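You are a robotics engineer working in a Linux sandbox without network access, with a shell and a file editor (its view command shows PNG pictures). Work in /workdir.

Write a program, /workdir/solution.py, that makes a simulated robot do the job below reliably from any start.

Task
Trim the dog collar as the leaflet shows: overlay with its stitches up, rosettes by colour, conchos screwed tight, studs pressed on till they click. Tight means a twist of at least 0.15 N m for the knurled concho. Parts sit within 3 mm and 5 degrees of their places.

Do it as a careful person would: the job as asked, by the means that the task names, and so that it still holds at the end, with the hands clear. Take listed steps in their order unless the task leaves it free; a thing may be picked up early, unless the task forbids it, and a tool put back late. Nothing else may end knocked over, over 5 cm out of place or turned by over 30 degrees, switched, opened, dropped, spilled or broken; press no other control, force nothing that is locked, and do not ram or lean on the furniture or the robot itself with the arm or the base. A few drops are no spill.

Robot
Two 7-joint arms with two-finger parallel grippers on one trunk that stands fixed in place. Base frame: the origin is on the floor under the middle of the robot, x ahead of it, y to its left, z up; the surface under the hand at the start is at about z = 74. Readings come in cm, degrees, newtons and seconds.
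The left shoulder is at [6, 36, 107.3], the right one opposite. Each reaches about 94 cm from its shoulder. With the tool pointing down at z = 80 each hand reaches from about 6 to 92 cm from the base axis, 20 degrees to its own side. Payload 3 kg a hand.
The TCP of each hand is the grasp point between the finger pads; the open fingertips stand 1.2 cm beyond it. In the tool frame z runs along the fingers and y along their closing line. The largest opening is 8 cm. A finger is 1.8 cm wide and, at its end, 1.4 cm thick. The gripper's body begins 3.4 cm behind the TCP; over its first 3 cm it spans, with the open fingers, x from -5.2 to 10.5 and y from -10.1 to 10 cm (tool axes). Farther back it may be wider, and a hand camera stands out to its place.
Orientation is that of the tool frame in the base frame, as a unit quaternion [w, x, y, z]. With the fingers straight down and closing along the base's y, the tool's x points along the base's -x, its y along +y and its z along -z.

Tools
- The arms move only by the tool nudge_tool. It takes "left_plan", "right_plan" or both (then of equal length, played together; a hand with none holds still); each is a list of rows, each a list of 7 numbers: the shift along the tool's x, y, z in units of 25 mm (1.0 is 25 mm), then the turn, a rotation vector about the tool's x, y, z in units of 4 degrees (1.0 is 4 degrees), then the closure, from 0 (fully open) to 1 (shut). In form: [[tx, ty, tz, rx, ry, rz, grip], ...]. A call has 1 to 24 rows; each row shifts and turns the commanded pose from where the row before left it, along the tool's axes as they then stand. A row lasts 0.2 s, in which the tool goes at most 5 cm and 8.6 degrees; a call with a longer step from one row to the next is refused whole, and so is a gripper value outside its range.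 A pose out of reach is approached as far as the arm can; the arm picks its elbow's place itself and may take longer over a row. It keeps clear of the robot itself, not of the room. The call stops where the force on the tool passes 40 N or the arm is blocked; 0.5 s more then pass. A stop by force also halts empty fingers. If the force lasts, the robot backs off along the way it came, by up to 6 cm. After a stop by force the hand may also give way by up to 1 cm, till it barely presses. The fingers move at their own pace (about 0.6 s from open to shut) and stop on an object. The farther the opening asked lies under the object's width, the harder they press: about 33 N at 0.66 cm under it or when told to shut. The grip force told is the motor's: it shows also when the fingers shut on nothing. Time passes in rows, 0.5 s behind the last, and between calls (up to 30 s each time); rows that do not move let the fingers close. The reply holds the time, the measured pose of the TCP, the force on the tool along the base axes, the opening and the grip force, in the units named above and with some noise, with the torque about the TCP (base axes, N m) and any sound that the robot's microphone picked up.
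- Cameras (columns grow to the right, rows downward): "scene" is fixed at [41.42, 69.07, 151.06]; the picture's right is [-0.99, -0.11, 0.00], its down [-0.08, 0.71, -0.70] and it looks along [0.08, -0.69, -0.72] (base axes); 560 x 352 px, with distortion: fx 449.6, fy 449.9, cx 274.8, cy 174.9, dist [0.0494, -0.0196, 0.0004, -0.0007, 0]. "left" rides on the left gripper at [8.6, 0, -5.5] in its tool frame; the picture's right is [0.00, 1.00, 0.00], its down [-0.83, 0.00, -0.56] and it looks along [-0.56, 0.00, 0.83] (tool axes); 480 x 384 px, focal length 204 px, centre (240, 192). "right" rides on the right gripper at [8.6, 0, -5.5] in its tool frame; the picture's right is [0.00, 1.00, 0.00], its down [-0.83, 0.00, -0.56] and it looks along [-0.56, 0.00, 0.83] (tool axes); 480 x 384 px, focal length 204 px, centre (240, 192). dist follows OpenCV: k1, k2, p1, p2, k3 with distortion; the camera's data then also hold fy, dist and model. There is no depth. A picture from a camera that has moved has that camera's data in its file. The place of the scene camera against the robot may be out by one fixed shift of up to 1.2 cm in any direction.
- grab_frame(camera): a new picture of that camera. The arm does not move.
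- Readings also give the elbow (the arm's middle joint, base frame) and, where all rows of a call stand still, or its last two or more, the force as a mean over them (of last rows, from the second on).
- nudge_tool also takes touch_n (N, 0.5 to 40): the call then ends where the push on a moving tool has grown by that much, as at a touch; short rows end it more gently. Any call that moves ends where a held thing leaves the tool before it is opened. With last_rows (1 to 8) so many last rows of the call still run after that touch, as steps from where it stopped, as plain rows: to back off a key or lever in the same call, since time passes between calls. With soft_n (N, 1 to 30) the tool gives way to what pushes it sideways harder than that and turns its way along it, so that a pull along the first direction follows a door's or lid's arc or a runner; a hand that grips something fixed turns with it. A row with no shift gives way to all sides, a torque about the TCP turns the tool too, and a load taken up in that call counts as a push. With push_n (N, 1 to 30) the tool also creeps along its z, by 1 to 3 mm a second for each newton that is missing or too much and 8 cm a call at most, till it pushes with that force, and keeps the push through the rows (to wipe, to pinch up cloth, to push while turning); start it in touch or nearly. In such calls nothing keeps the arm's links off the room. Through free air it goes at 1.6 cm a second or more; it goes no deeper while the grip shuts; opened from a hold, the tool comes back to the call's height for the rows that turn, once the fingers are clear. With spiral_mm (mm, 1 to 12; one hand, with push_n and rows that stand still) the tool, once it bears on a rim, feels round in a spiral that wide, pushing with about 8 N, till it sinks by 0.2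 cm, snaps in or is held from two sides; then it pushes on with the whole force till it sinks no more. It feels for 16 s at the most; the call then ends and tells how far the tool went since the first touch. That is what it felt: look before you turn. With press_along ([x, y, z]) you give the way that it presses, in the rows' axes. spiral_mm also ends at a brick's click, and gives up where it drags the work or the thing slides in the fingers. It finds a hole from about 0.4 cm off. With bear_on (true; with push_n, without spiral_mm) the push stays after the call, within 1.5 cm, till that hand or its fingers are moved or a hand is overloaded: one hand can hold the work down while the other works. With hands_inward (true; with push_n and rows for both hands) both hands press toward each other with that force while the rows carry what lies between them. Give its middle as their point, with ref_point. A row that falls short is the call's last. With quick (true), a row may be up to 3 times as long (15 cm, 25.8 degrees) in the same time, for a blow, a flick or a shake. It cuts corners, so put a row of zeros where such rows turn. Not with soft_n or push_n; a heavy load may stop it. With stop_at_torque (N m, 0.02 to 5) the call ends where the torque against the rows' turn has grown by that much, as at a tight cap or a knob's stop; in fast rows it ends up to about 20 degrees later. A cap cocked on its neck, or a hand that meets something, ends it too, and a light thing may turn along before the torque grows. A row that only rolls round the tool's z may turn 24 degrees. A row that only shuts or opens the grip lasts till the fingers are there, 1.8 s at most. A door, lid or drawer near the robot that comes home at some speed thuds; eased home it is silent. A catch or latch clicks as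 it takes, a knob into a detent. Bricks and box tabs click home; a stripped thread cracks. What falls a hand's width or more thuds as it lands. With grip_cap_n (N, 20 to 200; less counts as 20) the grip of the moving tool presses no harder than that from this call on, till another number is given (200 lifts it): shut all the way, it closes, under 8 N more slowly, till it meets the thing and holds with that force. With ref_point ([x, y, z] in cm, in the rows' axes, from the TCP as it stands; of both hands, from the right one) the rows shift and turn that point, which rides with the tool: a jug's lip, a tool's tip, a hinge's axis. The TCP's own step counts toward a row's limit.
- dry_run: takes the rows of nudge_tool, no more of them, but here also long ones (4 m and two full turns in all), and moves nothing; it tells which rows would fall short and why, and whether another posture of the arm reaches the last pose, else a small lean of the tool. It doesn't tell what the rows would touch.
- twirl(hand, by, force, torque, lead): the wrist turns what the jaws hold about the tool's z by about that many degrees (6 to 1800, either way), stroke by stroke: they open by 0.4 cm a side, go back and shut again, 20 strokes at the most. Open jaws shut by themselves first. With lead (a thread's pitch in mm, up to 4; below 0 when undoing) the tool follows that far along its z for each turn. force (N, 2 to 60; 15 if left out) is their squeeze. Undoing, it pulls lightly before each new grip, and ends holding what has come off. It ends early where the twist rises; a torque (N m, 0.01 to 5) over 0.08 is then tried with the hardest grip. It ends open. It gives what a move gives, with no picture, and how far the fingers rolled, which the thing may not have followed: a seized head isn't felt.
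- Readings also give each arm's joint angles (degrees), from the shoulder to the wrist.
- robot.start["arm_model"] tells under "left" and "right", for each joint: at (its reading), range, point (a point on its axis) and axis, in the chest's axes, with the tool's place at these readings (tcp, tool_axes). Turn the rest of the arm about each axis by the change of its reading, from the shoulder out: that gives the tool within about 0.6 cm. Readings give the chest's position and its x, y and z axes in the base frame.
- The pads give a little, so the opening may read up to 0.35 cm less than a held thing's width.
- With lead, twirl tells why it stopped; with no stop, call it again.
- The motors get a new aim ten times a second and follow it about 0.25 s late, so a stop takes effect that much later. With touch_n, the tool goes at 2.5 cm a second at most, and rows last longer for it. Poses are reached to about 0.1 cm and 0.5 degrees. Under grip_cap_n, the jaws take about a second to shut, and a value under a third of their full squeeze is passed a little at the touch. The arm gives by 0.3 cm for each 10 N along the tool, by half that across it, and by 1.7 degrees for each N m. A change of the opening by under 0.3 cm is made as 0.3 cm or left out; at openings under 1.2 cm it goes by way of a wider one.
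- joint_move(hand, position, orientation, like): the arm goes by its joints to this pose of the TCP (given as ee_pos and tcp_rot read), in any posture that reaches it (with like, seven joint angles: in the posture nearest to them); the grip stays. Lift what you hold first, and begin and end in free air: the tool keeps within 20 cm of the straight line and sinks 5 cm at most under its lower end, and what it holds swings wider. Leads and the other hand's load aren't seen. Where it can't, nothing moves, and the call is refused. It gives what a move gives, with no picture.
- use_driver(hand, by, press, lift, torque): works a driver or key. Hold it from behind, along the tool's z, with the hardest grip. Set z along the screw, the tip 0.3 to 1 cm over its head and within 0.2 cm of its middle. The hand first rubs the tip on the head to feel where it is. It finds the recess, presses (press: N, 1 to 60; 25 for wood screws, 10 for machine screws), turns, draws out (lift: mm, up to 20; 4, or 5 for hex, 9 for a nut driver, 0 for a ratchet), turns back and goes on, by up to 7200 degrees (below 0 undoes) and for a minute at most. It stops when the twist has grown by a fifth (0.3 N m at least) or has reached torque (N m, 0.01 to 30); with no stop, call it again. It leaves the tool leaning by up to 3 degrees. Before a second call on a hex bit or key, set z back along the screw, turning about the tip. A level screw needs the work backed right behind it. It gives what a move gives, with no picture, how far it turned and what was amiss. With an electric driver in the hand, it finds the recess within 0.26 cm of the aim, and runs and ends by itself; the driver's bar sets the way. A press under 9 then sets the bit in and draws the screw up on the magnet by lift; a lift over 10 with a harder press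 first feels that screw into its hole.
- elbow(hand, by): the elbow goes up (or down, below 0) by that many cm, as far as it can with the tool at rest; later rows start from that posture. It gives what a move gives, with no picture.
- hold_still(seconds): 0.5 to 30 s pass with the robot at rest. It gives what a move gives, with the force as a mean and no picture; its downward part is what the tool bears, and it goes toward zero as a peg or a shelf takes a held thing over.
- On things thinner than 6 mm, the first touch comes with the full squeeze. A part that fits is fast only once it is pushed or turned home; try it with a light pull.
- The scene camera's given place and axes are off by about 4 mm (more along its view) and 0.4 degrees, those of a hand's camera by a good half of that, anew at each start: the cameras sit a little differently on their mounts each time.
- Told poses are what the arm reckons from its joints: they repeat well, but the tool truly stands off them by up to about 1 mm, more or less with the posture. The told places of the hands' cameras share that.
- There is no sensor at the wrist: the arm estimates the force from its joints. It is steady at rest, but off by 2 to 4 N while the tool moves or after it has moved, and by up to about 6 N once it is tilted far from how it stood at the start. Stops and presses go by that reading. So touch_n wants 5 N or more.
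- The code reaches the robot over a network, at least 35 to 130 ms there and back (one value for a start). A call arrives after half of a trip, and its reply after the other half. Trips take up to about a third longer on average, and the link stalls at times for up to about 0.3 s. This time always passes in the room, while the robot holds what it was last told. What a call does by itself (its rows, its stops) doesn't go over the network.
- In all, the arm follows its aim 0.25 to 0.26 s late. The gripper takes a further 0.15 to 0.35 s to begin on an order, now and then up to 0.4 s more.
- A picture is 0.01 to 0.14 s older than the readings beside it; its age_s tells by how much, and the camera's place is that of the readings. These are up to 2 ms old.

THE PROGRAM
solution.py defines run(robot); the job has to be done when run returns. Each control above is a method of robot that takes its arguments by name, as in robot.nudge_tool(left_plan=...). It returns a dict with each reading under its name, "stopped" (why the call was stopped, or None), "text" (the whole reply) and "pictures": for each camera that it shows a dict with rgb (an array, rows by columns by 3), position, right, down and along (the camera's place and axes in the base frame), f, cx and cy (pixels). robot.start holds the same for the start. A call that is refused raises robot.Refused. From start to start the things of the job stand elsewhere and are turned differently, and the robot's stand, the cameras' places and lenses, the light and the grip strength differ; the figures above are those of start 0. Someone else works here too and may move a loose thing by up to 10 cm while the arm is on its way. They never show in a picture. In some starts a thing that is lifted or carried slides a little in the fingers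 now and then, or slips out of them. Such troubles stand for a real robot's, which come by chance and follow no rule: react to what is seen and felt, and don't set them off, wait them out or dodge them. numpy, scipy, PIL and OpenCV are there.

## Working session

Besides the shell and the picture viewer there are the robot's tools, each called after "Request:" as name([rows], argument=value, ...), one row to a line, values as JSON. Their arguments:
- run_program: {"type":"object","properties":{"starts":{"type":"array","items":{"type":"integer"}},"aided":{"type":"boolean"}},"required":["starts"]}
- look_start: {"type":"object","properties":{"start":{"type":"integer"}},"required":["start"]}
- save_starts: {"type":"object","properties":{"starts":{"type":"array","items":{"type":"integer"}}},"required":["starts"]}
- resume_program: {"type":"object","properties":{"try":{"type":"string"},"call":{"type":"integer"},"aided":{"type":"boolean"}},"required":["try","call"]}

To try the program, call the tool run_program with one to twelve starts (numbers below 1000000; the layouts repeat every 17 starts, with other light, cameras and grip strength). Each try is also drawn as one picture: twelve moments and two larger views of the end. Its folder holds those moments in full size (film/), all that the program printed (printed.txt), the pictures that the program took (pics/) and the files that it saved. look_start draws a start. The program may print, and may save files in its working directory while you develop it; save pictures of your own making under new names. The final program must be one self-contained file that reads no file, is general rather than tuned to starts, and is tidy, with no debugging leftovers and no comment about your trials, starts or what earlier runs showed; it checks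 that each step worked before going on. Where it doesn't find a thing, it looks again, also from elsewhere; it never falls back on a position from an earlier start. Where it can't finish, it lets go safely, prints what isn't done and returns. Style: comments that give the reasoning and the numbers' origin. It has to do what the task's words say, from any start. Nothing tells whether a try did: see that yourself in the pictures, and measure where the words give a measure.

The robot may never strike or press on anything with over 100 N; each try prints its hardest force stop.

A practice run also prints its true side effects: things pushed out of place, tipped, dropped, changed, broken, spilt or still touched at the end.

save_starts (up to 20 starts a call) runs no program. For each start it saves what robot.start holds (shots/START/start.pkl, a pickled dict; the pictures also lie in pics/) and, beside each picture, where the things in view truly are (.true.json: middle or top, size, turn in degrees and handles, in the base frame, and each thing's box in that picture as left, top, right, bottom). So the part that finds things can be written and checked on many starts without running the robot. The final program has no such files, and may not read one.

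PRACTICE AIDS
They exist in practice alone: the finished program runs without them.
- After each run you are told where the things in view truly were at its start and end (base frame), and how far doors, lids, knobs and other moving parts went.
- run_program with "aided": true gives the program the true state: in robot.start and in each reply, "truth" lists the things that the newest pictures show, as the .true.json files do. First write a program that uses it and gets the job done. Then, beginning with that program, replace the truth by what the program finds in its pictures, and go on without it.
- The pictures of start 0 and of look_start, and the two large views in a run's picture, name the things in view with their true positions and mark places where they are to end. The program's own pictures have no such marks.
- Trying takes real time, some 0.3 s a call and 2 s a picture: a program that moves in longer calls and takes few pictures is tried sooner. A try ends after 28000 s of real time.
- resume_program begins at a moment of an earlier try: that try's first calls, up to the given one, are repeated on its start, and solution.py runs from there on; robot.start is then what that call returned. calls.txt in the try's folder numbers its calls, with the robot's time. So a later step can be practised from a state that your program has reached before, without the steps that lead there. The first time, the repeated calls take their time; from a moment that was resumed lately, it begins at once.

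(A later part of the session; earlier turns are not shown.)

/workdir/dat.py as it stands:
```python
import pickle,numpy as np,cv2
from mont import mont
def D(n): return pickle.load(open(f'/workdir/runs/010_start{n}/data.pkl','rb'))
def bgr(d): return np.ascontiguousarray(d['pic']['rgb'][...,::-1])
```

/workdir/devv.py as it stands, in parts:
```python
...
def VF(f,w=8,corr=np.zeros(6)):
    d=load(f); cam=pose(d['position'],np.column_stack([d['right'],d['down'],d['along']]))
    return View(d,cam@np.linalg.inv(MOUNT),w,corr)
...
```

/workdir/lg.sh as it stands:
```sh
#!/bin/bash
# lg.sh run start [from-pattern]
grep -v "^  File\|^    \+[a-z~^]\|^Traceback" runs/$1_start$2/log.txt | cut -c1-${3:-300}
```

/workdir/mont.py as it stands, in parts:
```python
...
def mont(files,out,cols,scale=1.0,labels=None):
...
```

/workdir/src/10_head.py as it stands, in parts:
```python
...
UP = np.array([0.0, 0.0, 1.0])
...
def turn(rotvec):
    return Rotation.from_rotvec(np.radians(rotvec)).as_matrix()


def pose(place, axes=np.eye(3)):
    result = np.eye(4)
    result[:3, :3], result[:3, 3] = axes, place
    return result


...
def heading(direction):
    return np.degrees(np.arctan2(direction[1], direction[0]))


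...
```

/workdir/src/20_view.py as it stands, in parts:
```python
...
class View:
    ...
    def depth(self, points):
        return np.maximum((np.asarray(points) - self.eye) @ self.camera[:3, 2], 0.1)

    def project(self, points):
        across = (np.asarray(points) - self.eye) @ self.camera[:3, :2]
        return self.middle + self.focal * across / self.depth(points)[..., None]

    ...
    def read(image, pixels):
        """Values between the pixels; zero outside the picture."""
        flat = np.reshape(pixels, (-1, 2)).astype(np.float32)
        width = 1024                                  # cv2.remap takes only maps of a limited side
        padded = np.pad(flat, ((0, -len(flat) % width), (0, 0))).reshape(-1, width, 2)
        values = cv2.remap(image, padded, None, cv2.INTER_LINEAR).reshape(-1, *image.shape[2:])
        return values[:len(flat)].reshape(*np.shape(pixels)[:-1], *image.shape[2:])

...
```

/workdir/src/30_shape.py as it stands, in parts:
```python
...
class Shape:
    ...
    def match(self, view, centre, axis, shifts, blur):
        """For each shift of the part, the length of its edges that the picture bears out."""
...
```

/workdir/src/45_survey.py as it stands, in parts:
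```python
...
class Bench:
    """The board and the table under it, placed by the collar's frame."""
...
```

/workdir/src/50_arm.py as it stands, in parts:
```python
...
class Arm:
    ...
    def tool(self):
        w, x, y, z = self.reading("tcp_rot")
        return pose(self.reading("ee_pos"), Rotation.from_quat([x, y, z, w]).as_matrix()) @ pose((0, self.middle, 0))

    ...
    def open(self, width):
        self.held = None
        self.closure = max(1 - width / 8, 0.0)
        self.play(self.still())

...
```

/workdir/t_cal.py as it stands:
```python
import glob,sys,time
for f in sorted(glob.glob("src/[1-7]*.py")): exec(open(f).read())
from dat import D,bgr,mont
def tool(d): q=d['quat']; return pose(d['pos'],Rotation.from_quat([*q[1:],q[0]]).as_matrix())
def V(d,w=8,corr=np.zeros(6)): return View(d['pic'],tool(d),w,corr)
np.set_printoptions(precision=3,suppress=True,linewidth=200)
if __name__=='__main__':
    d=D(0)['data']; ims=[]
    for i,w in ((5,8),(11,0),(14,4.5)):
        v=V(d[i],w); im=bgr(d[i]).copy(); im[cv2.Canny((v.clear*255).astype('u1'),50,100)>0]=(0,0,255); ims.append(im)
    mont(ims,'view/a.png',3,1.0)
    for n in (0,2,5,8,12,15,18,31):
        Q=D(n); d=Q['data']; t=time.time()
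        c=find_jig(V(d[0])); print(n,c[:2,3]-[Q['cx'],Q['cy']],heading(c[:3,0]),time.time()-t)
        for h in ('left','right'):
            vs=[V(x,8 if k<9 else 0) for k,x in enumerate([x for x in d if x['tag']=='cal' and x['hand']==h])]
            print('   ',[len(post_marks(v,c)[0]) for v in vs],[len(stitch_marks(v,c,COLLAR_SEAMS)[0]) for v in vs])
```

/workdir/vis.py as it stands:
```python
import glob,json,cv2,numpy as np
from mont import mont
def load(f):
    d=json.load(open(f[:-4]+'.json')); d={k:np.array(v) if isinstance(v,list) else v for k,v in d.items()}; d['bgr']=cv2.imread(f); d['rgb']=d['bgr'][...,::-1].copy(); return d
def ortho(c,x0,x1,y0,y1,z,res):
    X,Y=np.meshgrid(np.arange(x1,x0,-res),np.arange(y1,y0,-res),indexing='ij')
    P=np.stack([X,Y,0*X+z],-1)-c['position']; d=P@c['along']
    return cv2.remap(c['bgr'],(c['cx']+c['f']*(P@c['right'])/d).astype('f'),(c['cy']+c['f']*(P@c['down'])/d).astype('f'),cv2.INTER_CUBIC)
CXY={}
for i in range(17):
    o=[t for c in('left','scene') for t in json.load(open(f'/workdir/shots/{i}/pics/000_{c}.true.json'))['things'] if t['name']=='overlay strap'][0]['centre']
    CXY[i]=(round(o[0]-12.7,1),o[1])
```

View /workdir/start0/pics/000_scene.png

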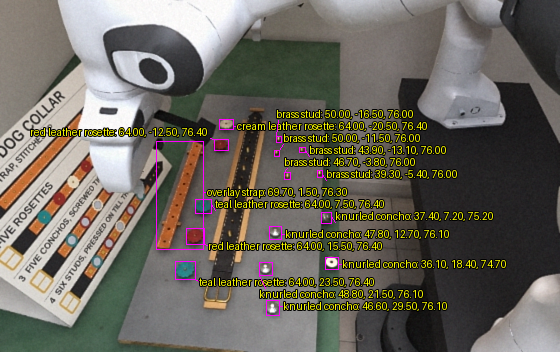

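```bash
cd /workdir && cat devv.py t_s.py mont.py; ls runs/014_start5 | head; ls runs/014_start5/pics | head -20; ls runs/014_start5/pics | wc -l; head -30 runs/014_start5/calls.txt | cut -c1-200; ./lg.sh 014 102 250 | grep -v " loose " | sed -n '20,80p'
```

```text
from t_cal import *
import json
from vis import load,CXY
MOUNT=pose([8.6,0,-5.5],np.column_stack([[0,1,0],[-.8269,0,-.5624],[-.5624,0,.8269]]))
def VF(f,w=8,corr=np.zeros(6)):
    d=load(f); cam=pose(d['position'],np.column_stack([d['right'],d['down'],d['along']]))
    return View(d,cam@np.linalg.inv(MOUNT),w,corr)
def TRUE(i):
    T={}
    for f in glob.glob(f'shots/{i}/pics/*.true.json'):
        for t in json.load(open(f))['things']: T[t['name'],tuple(t['centre'])]=t
    return list(T.values())
from t_p import *
def draw(shape,view,centre,axis,r=None,size=240):
    p=view.project(centre); r=r or 204/view.depth(centre)*shape.radius*1.8; k=size/(2*r)
    M=np.array([[k,0,size/2-k*p[0]],[0,k,size/2-k*p[1]]]); im=cv2.warpAffine(view.rgb[...,::-1].astype('u1'),M,(size,size),flags=cv2.INTER_CUBIC)
    first=unit(np.cross(axis,UP if abs(axis[2])<0.9 else (1,0,0))); axes=np.array([first,np.cross(axis,first),axis])
    te=axes@(view.eye-centre)-shape.middles; a,b=(shape.faces_a*te).sum(1)>0,(shape.faces_b*te).sum(1)>0
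    w=np.where(a!=b,1,shape.weights*a)
    for q in view.project(centre+shape.middles[w>.5]@axes): cv2.circle(im,tuple((M@[*q,1]).round().astype(int)),1,(255,0,255),-1)
    return im
if __name__=='__main__':
    A=cases('stud'); C=[c for c in A if c[1][3]==0]
    def mk(p): return Shape([(0,0,0),(.2,0,1),(.66,0,1),(.66,p[0],1),(.48,p[1],0),(.3,p[2],0),(.14,p[3],0),(0,p[3],0)])
    p=np.array([.72,.92,1.08,1.18])
    base=[best(STUD,v,np.array(t[2]),UP)[0]-UP*.6 for n,t,v,col in C]
    for it in range(3):
        for k in range(4):
            vals=p[k]+span(.1,.02); sc=[]
            for x in vals:
                q=p.copy(); q[k]=x; S=mk(q); sc.append(np.mean([best(S,c[2],b+UP*S.height/2,UP,((.02,.02,.7),))[1] for c,b in zip(C,base)]))
            p[k]=vals[np.argmax(sc)]
            if it==2: print(k,p[k],np.array(sc).round(1))
            S=mk(p); base=[best(S,c[2],b+UP*S.height/2,UP,((.03,.015,0.7),))[0]-UP*S.height/2 for c,b in zip(C,base)]
    ims=[]
    for j in (1,3,12):
        ims+=[draw(S,v,base[j]+UP*S.height/2,UP) for v in C[j][2]]
    c=[c for c in A if c[1][3]!=0][0]; f=locate(S,c[2],np.array(c[1][2])); ims+=[draw(S,v,f.centre,f.axis) for v in c[2]]
    mont(ims,'view/a.png',6,1.0)
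import sys,cv2,numpy as np
def mont(files,out,cols,scale=1.0,labels=None):
    ims=[cv2.imread(f) if isinstance(f,str) else f for f in files]
    ims=[cv2.resize(i,None,fx=scale,fy=scale,interpolation=cv2.INTER_CUBIC) for i in ims]
    h=max(i.shape[0] for i in ims);w=max(i.shape[1] for i in ims)
    rows=(len(ims)+cols-1)//cols
    M=np.zeros((rows*h,cols*w,3),np.uint8)
    for k,i in enumerate(ims):
        if labels: cv2.putText(i,str(labels[k]),(4,16),0,0.55,(0,255,255),2)
        M[k//cols*h:k//cols*h+i.shape[0],k%cols*w:k%cols*w+i.shape[1]]=i
    cv2.imwrite(out,M)
if __name__=='__main__':
    mont(sys.argv[4:],sys.argv[1],int(sys.argv[2]),float(sys.argv[3]),labels=[f.split('/')[-1] for f in sys.argv[4:]])
calls.txt
film
film.png
log.txt
pics
printed.txt
solution.py
000_left.json
000_left.png
000_right.json
000_right.png
000_scene.json
000_scene.png
006_left.json
006_left.png
011_left.json
011_left.png
017_left.json
017_left.png
027_left.json
027_left.png
032_left.json
032_left.png
035_left.json
035_left.png
039_left.json
039_left.png
458
1 1.2 s nudge_tool
2 4.4 s nudge_tool
3 6.2 s nudge_tool
4 6.9 s nudge_tool
5 7.0 s grab_frame
6 8.1 s nudge_tool
7 8.8 s nudge_tool
8 9.8 s nudge_tool
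9 10.5 s nudge_tool
10 10.5 s grab_frame
11 12.8 s nudge_tool
12 13.6 s nudge_tool
13 15.5 s nudge_tool
14 16.3 s nudge_tool
15 16.3 s grab_frame
16 20.4 s nudge_tool
17 22.1 s nudge_tool
18 23.1 s nudge_tool
19 25.9 s nudge_tool
20 26.6 s nudge_tool
21 27.6 s nudge_tool
22 28.3 s nudge_tool
23 28.4 s grab_frame
24 29.9 s nudge_tool
25 32.9 s nudge_tool
26 33.6 s nudge_tool
27 33.7 s grab_frame
28 35.4 s nudge_tool
29 36.2 s nudge_tool
30 36.2 s grab_frame
#220 t236 44:40 r held [ 0.02 -0.02 -0.  ] 0.50 tilt 5 w 3.47 TRUE cream le d=[-0.05  0.1  -0.03] tilt 0 yaw -90.0
#224 t243 44:53 r thread True sunk 0.98 of 0.95 res [-0.   -0.01 -0.03] [ 0.   -0.16 -0.13] F [0.8, 2.9, 1.5]
#228 t246 44:59 r sat 0 [0.03 0.   0.04] 0.59 collar [ 0.02 -0.02 -0.  ] TRUE cream le d=[ 0.01  0.08 -0.01] tilt 0 yaw -90.0
#235 t251 45:05 r inspect red rosette [ 64.08 -12.55  76.44] tilt 0 hd 0 [0.7  0.88] TRUE red leat d=[-0.08  0.05 -0.04] tilt 0 yaw -90.0
#246 t261 45:16 r pick [-0.04 -0.    0.88] [ 0. -0. -1.] yaw 90 w 3.47 40.9
#251 t265 45:22 r held [-0.12  0.    0.  ] 0.74 tilt 5 w 3.47 TRUE red leat d=[-0.09  0.05 -0.04] tilt 0 yaw -90.0
   #256 nudge_tool t277 [57.07, -5.13, 77.28] F [2.3, 2.4, 0.7] w 3.47 ['the right tool went since the first touch: [0.02, -0.26, 0.0]', 'stopped in row 3 (right hand): it sank and bears again, or is held from two sides; the commanded pose is now the
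#256 t277 46:20 r thread True sunk 1.06 of 0.95 res [-0.    0.02 -0.05] [ 0.16  0.   -0.15] F [2.3, 2.4, 0.7]
#260 t281 46:27 r sat -2 [ 0.12  0.   -0.24] 0.48 collar [ 0.03  0.06 -0.  ] TRUE red leat d=[-0.1  -0.19 -0.01] tilt 0 yaw -90.0
Once more: no teal rosette lies where one was seen.
#282 t306 46:53 l inspect teal rosette [63.88 23.57 76.39] tilt 0 hd 0 [0.69 0.82] TRUE teal lea d=[ 0.12 -0.07  0.01] tilt 0 yaw -90.0
#293 t316 47:03 l pick [ 0.03 -0.    0.93] [ 0. -0. -1.] yaw -90 w 3.47 40.9
#298 t320 47:09 l held [-0.12  0.   -0.  ] 0.67 tilt 5 w 3.47 TRUE teal lea d=[0.14 0.01 0.01] tilt 1 yaw -90.0
#302 t327 47:18 l thread True sunk 1.05 of 0.95 res [ 0.01 -0.04  0.05] [0.32 0.32 0.38] F [-0.6, 0.1, 1.1]
#306 t330 47:26 l sat -4 [ 0.03  0.   -0.06] 0.57 collar [ 0.03  0.01 -0.02] TRUE teal lea d=[ 0.14  0.03 -0.  ] tilt 0 yaw -90.0
#313 t335 47:32 l inspect concho [47.71 12.7  76.09] tilt 0 hd 0 [0.72 0.71] TRUE knurled  d=[0.09 0.   0.01] tilt 0 yaw 148.0
#324 t346 47:42 l pick [0.03 0.   0.69] [-0.01  0.   -1.  ] yaw -90 w 2.23 40.9
#329 t350 47:49 l held [-0.76 -0.1   0.  ] -0.13 tilt 40 w 2.23 TRUE knurled  d=[ 0.1   0.01 -0.03] tilt 0 yaw 149.0
#333 t355 47:58 l thread True sunk 0.30 of 0.30 res [ 0.02  0.03 -0.04] [-0.    0.16  0.18] F [-2.2, 0.6, 4.0]
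   #334 twirl t418 [57.01, -11.33, 78.06] F [-1.3, 2.2, -1.6] w 3.58 ['fingers rolled: 1070.0', 'strokes: 7']
   #335 twirl t446 [57.04, -11.22, 77.99] F [0.2, -0.8, -1.9] w 3.49 ['fingers rolled: 360.0', 'strokes: 3']
   #336 twirl t468 [57.02, -11.22, 77.96] F [-1.2, 0.4, -0.8] w 3.49 ['fingers rolled: 11.0', 'strokes: 2', 'stopped: the twist at the wrist rose to the torque asked for']
#340 t471 53:28 l sat -4 [-0.06  0.   -0.04] 0.63 collar [ 0.01  0.02 -0.02] TRUE knurled  d=[0.05 0.12 0.05] tilt 0 yaw 144.0
#346 t478 53:36 l inspect concho [37.26  7.35 75.15] tilt 51 hd 166 [0.56 0.53] TRUE knurled  d=[0.04 0.05 0.05] tilt 47 yaw -43.0
#358 t490 53:52 l pick [ 0.03 -0.    0.91] [-0. -0. -1.] yaw -181 w 2.14 41.0
   #359 nudge_tool t492 [36.58, 7.21, 83.57] F [0.0, -1.0, -0.8] w 0.0 ['stopped in row 2 (left hand): the held thing left the tool; the commanded pose is now the measured one']
Once more: the concho slipped out of the fingers.
   #360 nudge_tool t493 [36.61, 7.2, 83.56] F [0.0, -1.1, -0.9] w 2.0 ['heard: thud']
#373 t510 54:20 l inspect concho [48.72 21.51 76.09] tilt 0 hd 0 [0.89 0.62] TRUE knurled  d=[ 0.08 -0.01  0.01] tilt 0 yaw -82.0
#384 t521 54:37 l pick [-0.01 -0.    0.74] [-0. -0. -1.] yaw -90 w 2.28 41.2
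#389 t525 54:47 l held [-0.1  -0.08  0.  ] -0.01 tilt 40 w 2.27 TRUE knurled  d=[ 0.06  0.02 -0.12] tilt 0 yaw -82.0
#393 t531 54:59 l thread True sunk 0.24 of 0.30 res [-0.03  0.02  0.08] [ 0.   -0.16 -0.06] F [-1.4, 1.1, -1.1]
#398 t535 55:10 l sat -2 [0.06 0.   0.42] 0.58 collar [-0.04  0.05 -0.03] TRUE knurled  d=[ 0.1  -0.02  0.37] tilt 0 yaw -82.0
#404 t540 55:18 l inspect concho [46.5  29.47 76.09] tilt 0 hd 0 [0.79 0.61] TRUE knurled  d=[0.1  0.03 0.01] tilt 0 yaw 14.0
#415 t550 55:33 l pick [0.03 0.   0.74] [ 0.  0. -1.] yaw -90 w 2.23 41.3
#420 t556 55:44 l held [-0.02  0.    0.  ] 0.20 tilt 0 w 2.23 TRUE knurled  d=[0.1  0.02 0.  ] tilt 0 yaw 14.0
#424 t561 55:57 l thread True sunk 0.29 of 0.30 res [ 0.01 -0.01 -0.04] [-0.    0.49  0.1 ] F [-2.1, 1.0, 3.5]
#429 t566 56:10 l sat 0 [-0.03  0.    0.32] 0.43 collar [ 0.05  0.01 -0.01] TRUE knurled  d=[0.02 0.13 0.37] tilt 0 yaw 15.0
#435 t571 56:19 l inspect concho [36.08 18.39 74.69] tilt 180 hd -180 [1.36 1.23] TRUE knurled  d=[0.02 0.01 0.01] tilt 180 yaw 6.0
#448 t588 56:43 l pick [ 0.08 -0.    1.11] [0.47 0.   0.88] yaw -15 w 2.14 41.2
#456 t600 57:08 l put_down [42.42 19.43 76.62] pitch 52
#464 t607 57:20 l inspect concho [42.46 19.43 76.5 ] tilt 85 hd 180 [0.72 0.57] TRUE knurled  d=[ 0.14  0.07 -0.  ] tilt 90 yaw 90.0
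   #476 nudge_tool t621 [42.42, 19.57, 78.65] F [0.1, -0.1, 0.1] w 0.0 ['stopped in row 2 (left hand): the held thing left the tool; the commanded pose is now the measured one']
Once more: the concho slipped out of the fingers.
#492 t638 58:05 l inspect concho [43.83 19.38 76.09] tilt 0 hd 0 [0.67 0.58] TRUE knurled  d=[0.07 0.02 0.01] tilt 0 yaw 163.0
#503 t648 58:19 l pick [0.   0.   0.71] [ 0.  0. -1.] yaw -90 w 2.16 40.7
#508 t652 58:29 l held [-0.02  0.02  0.  ] 0.30 tilt 0 w 2.16 TRUE knurled  d=[ 0.08  0.02 -0.02] tilt 0 yaw 160.0
#512 t657 58:42 l thread True sunk 0.29 of 0.30 res [0.05 0.07 0.05] [ 0.08  0.41 -0.32] F [-2.6, 0.4, 4.5]
#517 t662 58:54 l sat 2 [0.03 0.   0.38] 0.71 collar [0.01 0.01 0.01] TRUE knurled  d=[0.06 0.03 0.37] tilt 0 yaw 160.0
<run_path>.Stuck: no concho is to be found
```

```bash
cd /workdir && cat runs/014_start5/pics/011_left.json; echo; cat t_cal.py | head -20; cat vis.py | head -30; python3 - <<'E'
import glob,re
for r in ['014_start5']:
    calls=[l.split() for l in open(f'runs/{r}/calls.txt')]
    g=[int(c[0]) for c in calls if 'grab_frame' in c]
    p=sorted([f for f in glob.glob(f'runs/{r}/pics/*.png') if '/000' not in f], key=lambda f:int(re.findall(r'(\d+)_\w+\.png',f)[0]))
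    print(len(g),len(p)); print([(a,b.split('/')[-1]) for a,b in zip(g,p) if 395<a<470])
E
```

```text
{"position": [46.19, 0.93, 105.79], "right": [-0.0021, 1.0, 0.0003], "down": [0.8268, 0.0015, 0.5624], "along": [0.5624, 0.0016, -0.8268], "f": 204.2, "cx": 240.0, "cy": 192.0, "age_s": 0.029}
import glob,sys,time
for f in sorted(glob.glob("src/[1-7]*.py")): exec(open(f).read())
from dat import D,bgr,mont
def tool(d): q=d['quat']; return pose(d['pos'],Rotation.from_quat([*q[1:],q[0]]).as_matrix())
def V(d,w=8,corr=np.zeros(6)): return View(d['pic'],tool(d),w,corr)
np.set_printoptions(precision=3,suppress=True,linewidth=200)
if __name__=='__main__':
    d=D(0)['data']; ims=[]
    for i,w in ((5,8),(11,0),(14,4.5)):
        v=V(d[i],w); im=bgr(d[i]).copy(); im[cv2.Canny((v.clear*255).astype('u1'),50,100)>0]=(0,0,255); ims.append(im)
    mont(ims,'view/a.png',3,1.0)
    for n in (0,2,5,8,12,15,18,31):
        Q=D(n); d=Q['data']; t=time.time()
        c=find_jig(V(d[0])); print(n,c[:2,3]-[Q['cx'],Q['cy']],heading(c[:3,0]),time.time()-t)
        for h in ('left','right'):
            vs=[V(x,8 if k<9 else 0) for k,x in enumerate([x for x in d if x['tag']=='cal' and x['hand']==h])]
            print('   ',[len(post_marks(v,c)[0]) for v in vs],[len(stitch_marks(v,c,COLLAR_SEAMS)[0]) for v in vs])
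import glob,json,cv2,numpy as np
from mont import mont
def load(f):
    d=json.load(open(f[:-4]+'.json')); d={k:np.array(v) if isinstance(v,list) else v for k,v in d.items()}; d['bgr']=cv2.imread(f); d['rgb']=d['bgr'][...,::-1].copy(); return d
def ortho(c,x0,x1,y0,y1,z,res):
    X,Y=np.meshgrid(np.arange(x1,x0,-res),np.arange(y1,y0,-res),indexing='ij')
    P=np.stack([X,Y,0*X+z],-1)-c['position']; d=P@c['along']
    return cv2.remap(c['bgr'],(c['cx']+c['f']*(P@c['right'])/d).astype('f'),(c['cy']+c['f']*(P@c['down'])/d).astype('f'),cv2.INTER_CUBIC)
CXY={}
for i in range(17):
    o=[t for c in('left','scene') for t in json.load(open(f'/workdir/shots/{i}/pics/000_{c}.true.json'))['things'] if t['name']=='overlay strap'][0]['centre']
    CXY[i]=(round(o[0]-12.7,1),o[1])
226 226
[(397, '440_left.png'), (402, '445_left.png'), (406, '450_left.png'), (409, '453_left.png'), (416, '460_left.png'), (435, '480_left.png'), (438, '483_left.png'), (445, '490_left.png'), (463, '509_left.png'), (466, '512_left.png')]
```

```bash
cd /workdir && cat > rd.py <<'E'
from devv import *
import re
def nums(s): return np.array([float(x) for x in re.findall(r'-?\d+\.?\d*(?:e-?\d+)?',s)])
class Run:
    def __init__(s,r):
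        s.r=r; calls=[l.split() for l in open(f'runs/{r}/calls.txt')]
        g=[int(c[0]) for c in calls if 'grab_frame' in c]
        p=sorted([f for f in glob.glob(f'runs/{r}/pics/*.png') if '/000' not in f], key=lambda f:int(re.findall(r'(\d+)_\w+\.png',f)[0]))
        s.pic=dict(zip(g[-len(p):],p)); s.log=open(f'runs/{r}/log.txt').read().split('\n'); s.cal={}
        for l in s.log:
            m=re.search(r' ([lr]) cal \[(.*?)\] mid (\S+) \[(.*?)\] yaw (\S+)',l)
            if m: s.cal[m[1]]=(nums(m[2]),float(m[3]),Bench(pose(nums(m[4]),turn(float(m[5])*UP))))
    def view(s,n,w=8):
        f=s.pic[n]; a='l' if 'left' in f else 'r'; v=VF(f,w,s.cal[a][0]); v.bench=s.cal[a][2]; return v
    def before(s,n,k): return [c for c in s.pic if c<=n][-k:]
    def after(s,n): return [c for c in s.pic if c>n][0]
    def inspects(s):
        for l in s.log:
            m=re.match(r'#(\d+) .* inspect (.*?) \[(.*?)\] tilt (\S+) hd (\S+) .* d=\[(.*?)\] tilt (\S+) yaw (\S+)',l)
            if m: yield dict(n=int(m[1]),kind=m[2],found=nums(m[3]),tilt=float(m[4]),hd=float(m[5]),true=nums(m[3])+nums(m[6]),ttilt=float(m[7]),tyaw=float(m[8]))
def crop(view,c,rad=2.2,size=240):
    p=view.project(c); r=204/view.depth(c)*rad; k=size/(2*r)
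    M=np.array([[k,0,size/2-k*p[0]],[0,k,size/2-k*p[1]]]); return cv2.warpAffine(view.rgb[...,::-1].astype('u1'),M,(size,size),flags=cv2.INTER_CUBIC)
E
python3 - <<'E'
from rd import *
ims=[]
for r in ['014_start5','014_start102','014_start104']:
    R=Run(r)
    for i in R.inspects():
        if 10<i['ttilt']<170:
            print(r,i)
            ns=R.before(i['n'],2)+[R.after(i['n'])]
            ims+=[crop(R.view(n),i['true']) for n in ns]
mont(ims,'view/a.png',6,1.0)
E
```

```text
014_start5 {'n': 409, 'kind': 'concho', 'found': array([33.13, 17.86, 74.95]), 'tilt': 110.0, 'hd': 1.0, 'true': array([32.5, 17.9, 75.2]), 'ttilt': 52.0, 'tyaw': 79.0}
014_start5 {'n': 466, 'kind': 'concho', 'found': array([38.17, 17.81, 76.48]), 'tilt': 91.0, 'hd': 1.0, 'true': array([37.8, 17.9, 76.5]), 'ttilt': 90.0, 'tyaw': 92.0}
014_start5 {'n': 605, 'kind': 'concho', 'found': array([37.87, 17.92, 76.53]), 'tilt': 92.0, 'hd': -179.0, 'true': array([37.8, 18. , 76.5]), 'ttilt': 90.0, 'tyaw': -89.0}
014_start102 {'n': 346, 'kind': 'concho', 'found': array([37.26,  7.35, 75.15]), 'tilt': 51.0, 'hd': 166.0, 'true': array([37.3,  7.4, 75.2]), 'ttilt': 47.0, 'tyaw': -43.0}
014_start102 {'n': 464, 'kind': 'concho', 'found': array([42.46, 19.43, 76.5 ]), 'tilt': 85.0, 'hd': 180.0, 'true': array([42.6, 19.5, 76.5]), 'ttilt': 90.0, 'tyaw': 90.0}
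014_start104 {'n': 634, 'kind': 'stud', 'found': array([ 40.52, -24.47,  74.64]), 'tilt': 180.0, 'hd': -180.0, 'true': array([ 40.7, -24.6,  74.6]), 'ttilt': 90.0, 'tyaw': -65.0}
014_start104 {'n': 661, 'kind': 'stud', 'found': array([ 40.63, -24.47,  74.68]), 'tilt': 88.0, 'hd': 21.0, 'true': array([ 40.7, -24.6,  74.6]), 'ttilt': 90.0, 'tyaw': -65.0}
```

View /workdir/view/a.png

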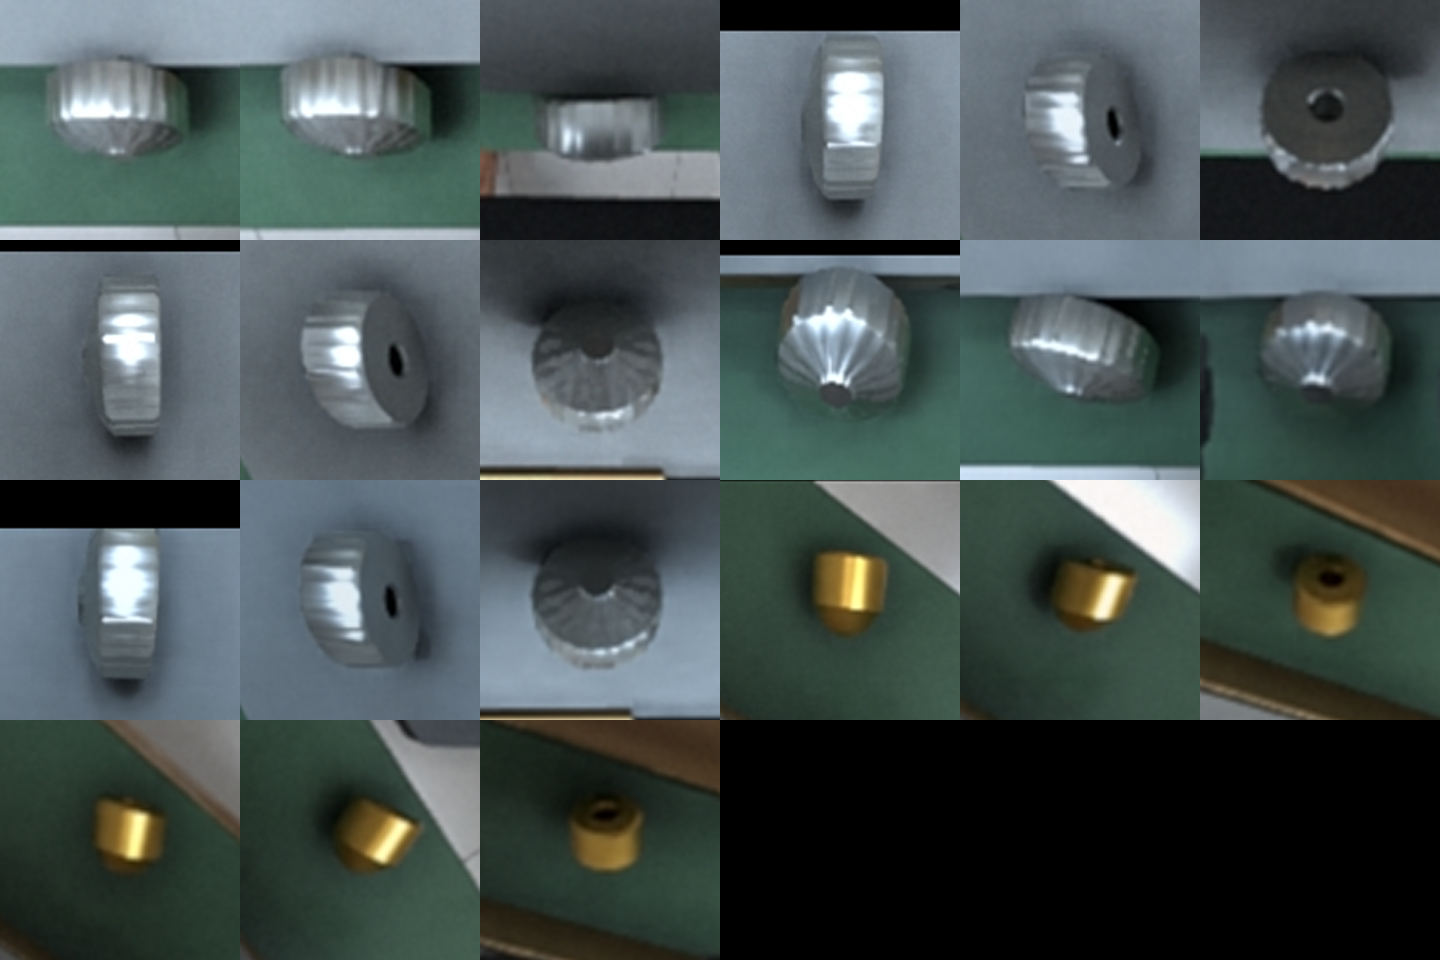

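```bash
cd /workdir && ls runs/009_start13 runs/008_start13; cat runs/009_start13/solution.py | tail -50; cat runs/009_start13/log.txt 2>/dev/null | cut -c1-330 | tail -40; cat runs/009_start13/printed.txt | cut -c1-300 | tail -30
```

```text
runs/008_start13:
calls.txt
film
film.png
log.txt
pics
printed.txt
solution.py

runs/009_start13:
calls.txt
film
film.png
log.txt
pics
printed.txt
solution.py
    def pose(s,h): return np.array(s.last[h+'_ee_pos']),quat2R(s.last[h+'_tcp_rot'])
    def rows(s,h,p,R,step=4.,rs=8.,grip=None,frm=None):
        p0,Ra=frm or s.pose(h)
        g=s.grip[h] if grip is None else grip
        rv=Rot.from_matrix(Ra.T@R).as_rotvec()
        n=int(max(1,np.ceil(np.linalg.norm(p-p0)/step),np.ceil(np.degrees(np.linalg.norm(rv))/rs)))
        out=[]
        for k in range(n):
            Rk=Ra@Rot.from_rotvec(rv*k/n).as_matrix()
            out.append([*(Rk.T@(p-p0)/n/2.5),*(np.degrees(rv)/n/4),g])
        return [[float(x) for x in r] for r in out]
    def go(s,h,p,R=None,step=4.,rs=8.,grip=None,still=0,show=True,**kw):
        p=np.array(p,float)
        if R is None: R=s.pose(h)[1]
        if grip is not None: s.grip[h]=grip
        rows=s.rows(h,p,R,step,rs)+[[0,0,0,0,0,0,s.grip[h]]]*still
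        while rows:
            t=time.time()
            s.last=s.r.nudge_tool(**{h+'_plan':rows[:24]},**kw); rows=rows[24:]
            if s.last['stopped']: break
        q,Rq=s.pose(h)
        if show: print(h,'go',p.round(2),'err',(q-p).round(2),np.degrees(Rot.from_matrix(Rq@R.T).as_rotvec()).round(2),'F',s.last[h+'_force'],'w',s.last[h+'_grip_width'],s.last[h+'_grasp_force'],'stop',s.last['stopped'],'pics',list(s.last.get('pictures',{})),'t',s.last['t'],'real %.1f'%(time.time()-t))
        return s.last
    def pic(s,h):
        t=time.time()
        s.lp=s.r.grab_frame(camera=h); return s.lp['pictures'][h]
    def tell(s,tag,h):
        L=s.last
        extra=[l for l in L['text'].split('\n') if not l.split(':')[0] in L and not l.startswith(('left_','right_','chest','truth'))]
        print(time.strftime('%M:%S'),tag,L[h+'_ee_pos'],'F',L[h+'_force'],'T',L[h+'_ft_torque'],'w',L[h+'_grip_width'],L[h+'_grasp_force'],'stop',L['stopped'],extra,{k:v for k,v in L.items() if not k.startswith(('left','right','chest','truth','text','pictures','stopped'))})
    def exact(s,h,p,R,**kw):
        s.go(h,p,R,show=False,**kw)
        for i in range(3):
            q,Rq=s.pose(h)
            if np.abs(q-p).max()<0.025 and np.degrees(Rot.from_matrix(Rq@R.T).magnitude())<0.13: break
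            s.go(h,p,R)
    def truth(s,cam,name):
        s.pic(cam); print('   truth',[(t['name'][:6],t['centre'],t['yaw'],t['tilt']) for t in s.lp['truth'] if name in t['name']])
def G(w): return 1-w/8
def desc(b,h,p,D,hs=(1.2,0.6),**kw):
    for dz in hs: b.go(h,np.array(p)+[0,0,dz],D,show=False,step=3)
    b.go(h,p,D,show=False,**kw)
def grip(b,h,g,n=4,**kw):
    b.grip[h]=g; b.last=b.r.nudge_tool(**{h+'_plan':[[0,0,0,0,0,0,g]]*n},**kw)
B.desc=desc; B.setgrip=grip
def run(robot):
    import sys; sys.stdout=open("log.txt","w",buffering=1)
    b=B(robot); h='left'
    for tq in (0.1,0.15,0.2,0.2,0.25,0.3,0.35,0.4,0.5,0.6,0.8):
        b.last=robot.twirl(hand=h,by=120,force=15,torque=tq,lead=0.7); b.tell('twirl %.2f'%tq,h); b.pic(h); print([(t['centre'],t['yaw']) for t in b.lp['truth'] if 'concho' in t['name'] and t['centre'][0]>55])
56:36 twirl 0.10 [56.95, 14.4, 78.19] F [0.2, 0.2, 1.2] T [0.01, -0.03, 0.03] w 3.67 0.1 stop the twist at the wrist rose to the torque asked for [] {'t': 180.8, 'stops so far': '1, the hardest at 40 N', 'fingers rolled': 2.0, 'strokes': 2}
[([56.9, 14.3, 77.3], 96.0)]
56:56 twirl 0.15 [56.97, 14.41, 78.2] F [-0.9, 1.0, 2.1] T [-0.01, -0.08, -0.18] w 3.47 0.1 stop the twist at the wrist rose to the torque asked for [] {'t': 192.8, 'stops so far': '1, the hardest at 40 N', 'fingers rolled': 2.0, 'strokes': 2}
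[([56.9, 14.3, 77.3], 90.0)]
57:17 twirl 0.20 [57.01, 14.39, 78.21] F [-1.8, -0.3, -0.5] T [0.03, -0.25, 0.02] w 3.47 0.1 stop the twist at the wrist rose to the torque asked for [] {'t': 205.2, 'stops so far': '1, the hardest at 40 N', 'fingers rolled': 1.0, 'strokes': 2}
[([57.0, 14.3, 77.3], 80.0)]
57:37 twirl 0.20 [57.01, 14.39, 78.21] F [0.5, 0.0, 1.5] T [0.02, 0.0, 0.08] w 3.47 0.0 stop the twist at the wrist rose to the torque asked for [] {'t': 217.5, 'stops so far': '1, the hardest at 40 N', 'fingers rolled': 2.0, 'strokes': 2}
[([57.0, 14.3, 77.3], 77.0)]
58:07 twirl 0.25 [56.88, 14.38, 78.25] F [1.2, -0.6, 0.6] T [0.14, 0.01, -0.05] w 3.47 0.1 stop None [] {'t': 234.6, 'stops so far': '1, the hardest at 40 N', 'fingers rolled': 120.0, 'strokes': 3}
[([56.9, 14.3, 77.3], 76.0)]
58:35 twirl 0.30 [56.73, 14.44, 78.26] F [-0.2, 0.3, 1.2] T [0.18, 0.01, 0.17] w 3.58 0.2 stop None [] {'t': 251.2, 'stops so far': '1, the hardest at 40 N', 'fingers rolled': 120.0, 'strokes': 2}
[([56.9, 14.3, 77.3], 76.0)]
59:02 twirl 0.35 [56.74, 14.46, 78.24] F [-0.6, 0.5, 0.5] T [0.1, -0.21, 0.14] w 3.56 0.1 stop None [] {'t': 267.5, 'stops so far': '1, the hardest at 40 N', 'fingers rolled': 120.0, 'strokes': 2}
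[([56.9, 14.3, 77.3], 75.0)]
59:31 twirl 0.40 [56.7, 14.51, 78.32] F [-0.4, -0.1, 0.4] T [0.06, -0.2, 0.02] w 3.58 0.1 stop None [] {'t': 283.8, 'stops so far': '1, the hardest at 40 N', 'fingers rolled': 120.0, 'strokes': 2}
[([56.9, 14.3, 77.3], 75.0)]
59:59 twirl 0.50 [56.6, 14.53, 78.29] F [0.8, 1.1, 0.6] T [0.11, 0.04, 0.12] w 3.58 0.0 stop None [] {'t': 299.8, 'stops so far': '1, the hardest at 40 N', 'fingers rolled': 120.0, 'strokes': 2}
[([56.9, 14.3, 77.3], 74.0)]
00:28 twirl 0.60 [56.59, 14.56, 78.39] F [-0.3, -0.3, -0.7] T [0.1, -0.06, 0.05] w 3.58 0.0 stop None [] {'t': 315.8, 'stops so far': '1, the hardest at 40 N', 'fingers rolled': 120.0, 'strokes': 2}
[([56.9, 14.3, 77.3], 74.0)]
01:00 twirl 0.80 [56.57, 14.5, 78.53] F [-0.2, 0.7, 2.0] T [0.01, -0.19, 0.08] w 3.58 0.1 stop None [] {'t': 331.8, 'stops so far': '1, the hardest at 40 N', 'fingers rolled': 120.0, 'strokes': 2}
[([56.9, 14.3, 77.3], 73.0)]
```

```bash
cd /workdir && grep -n -i "knurl\|twirl" runs/008_start13/log.txt | cut -c1-400 | head -30; cat runs/014_start5/printed.txt | tail -20 | cut -c1-400; nproc; free -g
```

```text
8:   truth [('knurle', [46.9, 32.2, 76.1], -41.0, 0), ('knurle', [50.8, 17.3, 76.1], -94.0, 0), ('knurle', [48.4, 10.0, 79.7], 88.0, 0), ('knurle', [42.1, 18.1, 76.1], 112.0, 0), ('knurle', [42.4, 11.0, 76.1], -160.0, 0)]
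11:   truth [('knurle', [46.9, 32.2, 76.1], -41.0, 0), ('knurle', [50.8, 17.3, 76.1], -94.0, 0), ('knurle', [57.0, 14.4, 77.6], 88.0, 0), ('knurle', [42.1, 18.1, 76.1], 112.0, 0), ('knurle', [42.4, 11.0, 76.1], -160.0, 0)]
12:twirl [56.94, 14.36, 78.2] F [0.8, -0.6, -0.5] T [0.09, 0.06, 0.06] w 3.72 0.1 stop None [] {'t': 116.5, 'stops so far': '1, the hardest at 40 N', 'fingers rolled': 720.0, 'strokes': 6}
14:   truth [('knurle', [46.9, 32.2, 76.1], -41.0, 0), ('knurle', [50.8, 17.3, 76.1], -94.0, 0), ('knurle', [57.0, 14.3, 77.4], 88.0, 0), ('knurle', [42.1, 18.1, 76.1], 112.0, 0), ('knurle', [42.4, 11.0, 76.1], -160.0, 0)]
15:twirl [56.94, 14.39, 78.2] F [-0.6, -1.1, 1.2] T [0.1, -0.12, 0.03] w 3.69 0.0 stop None [] {'t': 167.8, 'stops so far': '1, the hardest at 40 N', 'fingers rolled': 720.0, 'strokes': 6}
17:   truth [('knurle', [46.9, 32.2, 76.1], -41.0, 0), ('knurle', [50.8, 17.3, 76.1], -94.0, 0), ('knurle', [56.9, 14.3, 77.3], 97.0, 0), ('knurle', [42.1, 18.1, 76.1], 112.0, 0), ('knurle', [42.4, 11.0, 76.1], -160.0, 0)]
18:twirl [56.97, 14.41, 78.21] F [0.2, 1.0, 0.9] T [-0.12, -0.1, -0.03] w 3.67 0.0 stop the twist at the wrist rose to the torque asked for [] {'t': 181.1, 'stops so far': '1, the hardest at 40 N', 'fingers rolled': 22.0, 'strokes': 2}
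20:   truth [('knurle', [46.9, 32.2, 76.1], -41.0, 0), ('knurle', [50.8, 17.3, 76.1], -94.0, 0), ('knurle', [57.0, 14.3, 77.3], 81.0, 0), ('knurle', [42.1, 18.1, 76.1], 112.0, 0), ('knurle', [42.4, 11.0, 76.1], -160.0, 0)]
46:   truth [('knurle', [46.9, 32.2, 76.1], -41.0, 0), ('knurle', [50.8, 17.3, 76.1], -94.0, 0), ('knurle', [57.0, 14.3, 77.3], 81.0, 0), ('knurle', [42.1, 18.1, 76.1], 112.0, 0), ('knurle', [42.4, 11.0, 76.1], -160.0, 0)]
1537.6
2
               total        used        free      shared  buff/cache   available
Mem:               3           0           3           0           0           3
Swap:              0           0           0
```

```bash
cd /workdir && ./lg.sh 014 104 250 | tail -22; grep -c dry_run runs/014_start104/calls.txt; python3 - <<'E'
from rd import *
R=Run('014_start5'); ns=R.before(889,2)+[R.after(889)]
R2=Run('014_start102'); 
i=[k for k,l in enumerate(R2.log) if 'no teal' in l]
for k in i: print(R2.log[k-1][:200],'\n',R2.log[k+1][:300])
print(list(R2.pic)[:60])
mont([R.pic[n] for n in ns],'view/a.png',3,1.0)
for n in ns: v=R.view(n); print(v.tool[:3,3], heading(v.tool[:3,1])-90)
E
```

```text
#551 t674 58:12 r thread True sunk 0.38 of 0.40 res [-0.03  0.02  0.01] [-0.24 -0.08  0.23] F [-0.9, 0.4, 3.9]
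   #554 nudge_tool t677 [62.01, -5.22, 77.61] F [-5.9, -3.5, 18.5] w 1.2 ['heard: snap']
#558 t681 58:29 r sat 1 [0.   0.   0.08] 0.76 collar [ 0.03 -0.02  0.02] TRUE brass st d=[ 0.03 -0.14 -0.01] tilt 0 yaw -84.0
#565 t686 58:36 r inspect stud [ 46.19 -26.6   76.04] tilt 0 hd 0 [1.56 1.18] TRUE brass st d=[ 0.01 -0.1  -0.04] tilt 0 yaw -76.0
#576 t696 58:45 r pick [-0.05 -0.    0.75] [-0.  0. -1.] yaw 90 w 1.16 29.7
#581 t699 58:52 r held [0.22 0.   0.  ] 0.81 tilt 40 w 1.16 TRUE brass st d=[ 0.09 -0.16 -0.03] tilt 0 yaw -76.0
#585 t705 59:01 r thread True sunk 0.42 of 0.40 res [-0.04  0.01 -0.09] [-0.08  0.08 -0.03] F [0.2, 0.9, 3.8]
   #588 nudge_tool t708 [62.01, -11.52, 77.5] F [-6.2, -2.4, 17.8] w 1.16 ['heard: snap']
#592 t711 59:18 r sat -1 [ 0.03  0.   -0.02] 0.88 collar [0.01 0.04 0.02] TRUE brass st d=[ 0.04 -0.2  -0.01] tilt 0 yaw -69.0
#599 t716 59:24 r inspect stud [ 44.16 -19.58  76.04] tilt 0 hd 0 [1.72 1.05] TRUE brass st d=[ 0.04 -0.12 -0.04] tilt 0 yaw 92.0
#610 t726 59:35 r pick [-0.03 -0.    0.79] [ 0.  0. -1.] yaw 90 w 1.2 29.6
#615 t730 59:42 r held [0.9  0.02 0.  ] -0.11 tilt 40 w 1.2 TRUE brass st d=[ 0.02 -0.18  0.04] tilt 0 yaw 92.0
#619 t736 59:52 r thread True sunk 0.38 of 0.40 res [-0.02 -0.    0.02] [ 0.    0.   -0.04] F [-1.5, 1.5, 2.4]
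   #623 nudge_tool t739 [62.02, -17.96, 77.61] F [-8.8, -2.9, 22.9] w 1.2 ['heard: snap']
#627 t743 00:13 r sat -3 [0. 0. 0.] 0.91 collar [0.01 0.07 0.02] TRUE brass st d=[ 0.02 -0.23 -0.01] tilt 0 yaw 91.0
#634 t748 00:20 r inspect stud [ 40.52 -24.47  74.64] tilt 180 hd -180 [0.51 0.25] TRUE brass st d=[ 0.18 -0.13 -0.04] tilt 90 yaw -65.0
Once more: the fingers didn't get the stud by its sides.
#655 t774 00:44 r loose stu(-22,-16)0.4 stu(12,11)0.2 con(-17,35)0.2 con(10,6)0.2 con(10,14)0.2 stu(11,-11)0.2
#661 t779 00:50 r inspect stud [ 40.63 -24.47  74.68] tilt 88 hd 21 [0.6  0.58] TRUE brass st d=[ 0.07 -0.13 -0.08] tilt 90 yaw -65.0
#709 t792 01:10 r pick [-0.27  0.    0.84] [-1.   -0.   -0.04] yaw 22 w 1.12 29.8
<run_path>.Stuck: there is no free spot for the stud

535
#118 t133 42:39 r overlay [-0.05 -0.01 -0.03] TRUE overlay  d=[-0.07 -0.03 -0.06] tilt 0 yaw -90.0 
 #133 t150 42:57 l loose cre(7,-22)1.4 red(7,-14)1.2 tea(7,6)1.2 red(7,14)0.9 tea(7,22)0.8 stu(11,-11)0.3 stu(11,11)0.2 stu(-18,-7)0.9 stu(-13,-15)0.8 stu(-10,-6)0.7 stu(-7,-18)0.7 stu(-7,-13)0.7 con(-9,11)0.6 stu(-18,-18)0.6 con(-19,6)0.4 con(-21,17)1.4 con(-8,20)0.6 con(-10,28)0.4
#260 t281 46:27 r sat -2 [ 0.12  0.   -0.24] 0.48 collar [ 0.03  0.06 -0.  ] TRUE red leat d=[-0.1  -0.19 -0.01] tilt 0 yaw -90.0 
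 #276 t299 46:46 l loose tea(7,22)1.1 stu(-10,-5)1.0 con(-9,11)0.6 con(-8,20)0.3 con(-10,28)0.3 con(11,11)0.2 stu(11,-11)0.3 stu(-18,-7)0.9 stu(-13,-15)0.8 stu(-7,-18)0.7 stu(-7,-13)0.7 stu(-18,-18)0.6 con(-19,6)0.4 con(-21,17)1.4
[5, 10, 15, 23, 27, 30, 33, 36, 39, 42, 49, 57, 61, 64, 67, 70, 73, 76, 80, 83, 86, 90, 93, 97, 100, 110, 118, 123, 126, 133, 136, 139, 145, 155, 163, 167, 170, 176, 186, 195, 201, 204, 210, 220, 228, 232, 235, 241, 251, 260, 266, 269, 276, 279, 282, 288, 298, 306, 310, 313]
[24.199 -4.637 81.097] -179.42706130231653
[ 27.651 -10.143  80.994] -179.92551552859254
[32.41  -4.767 78.895] -180.01145915574983
```

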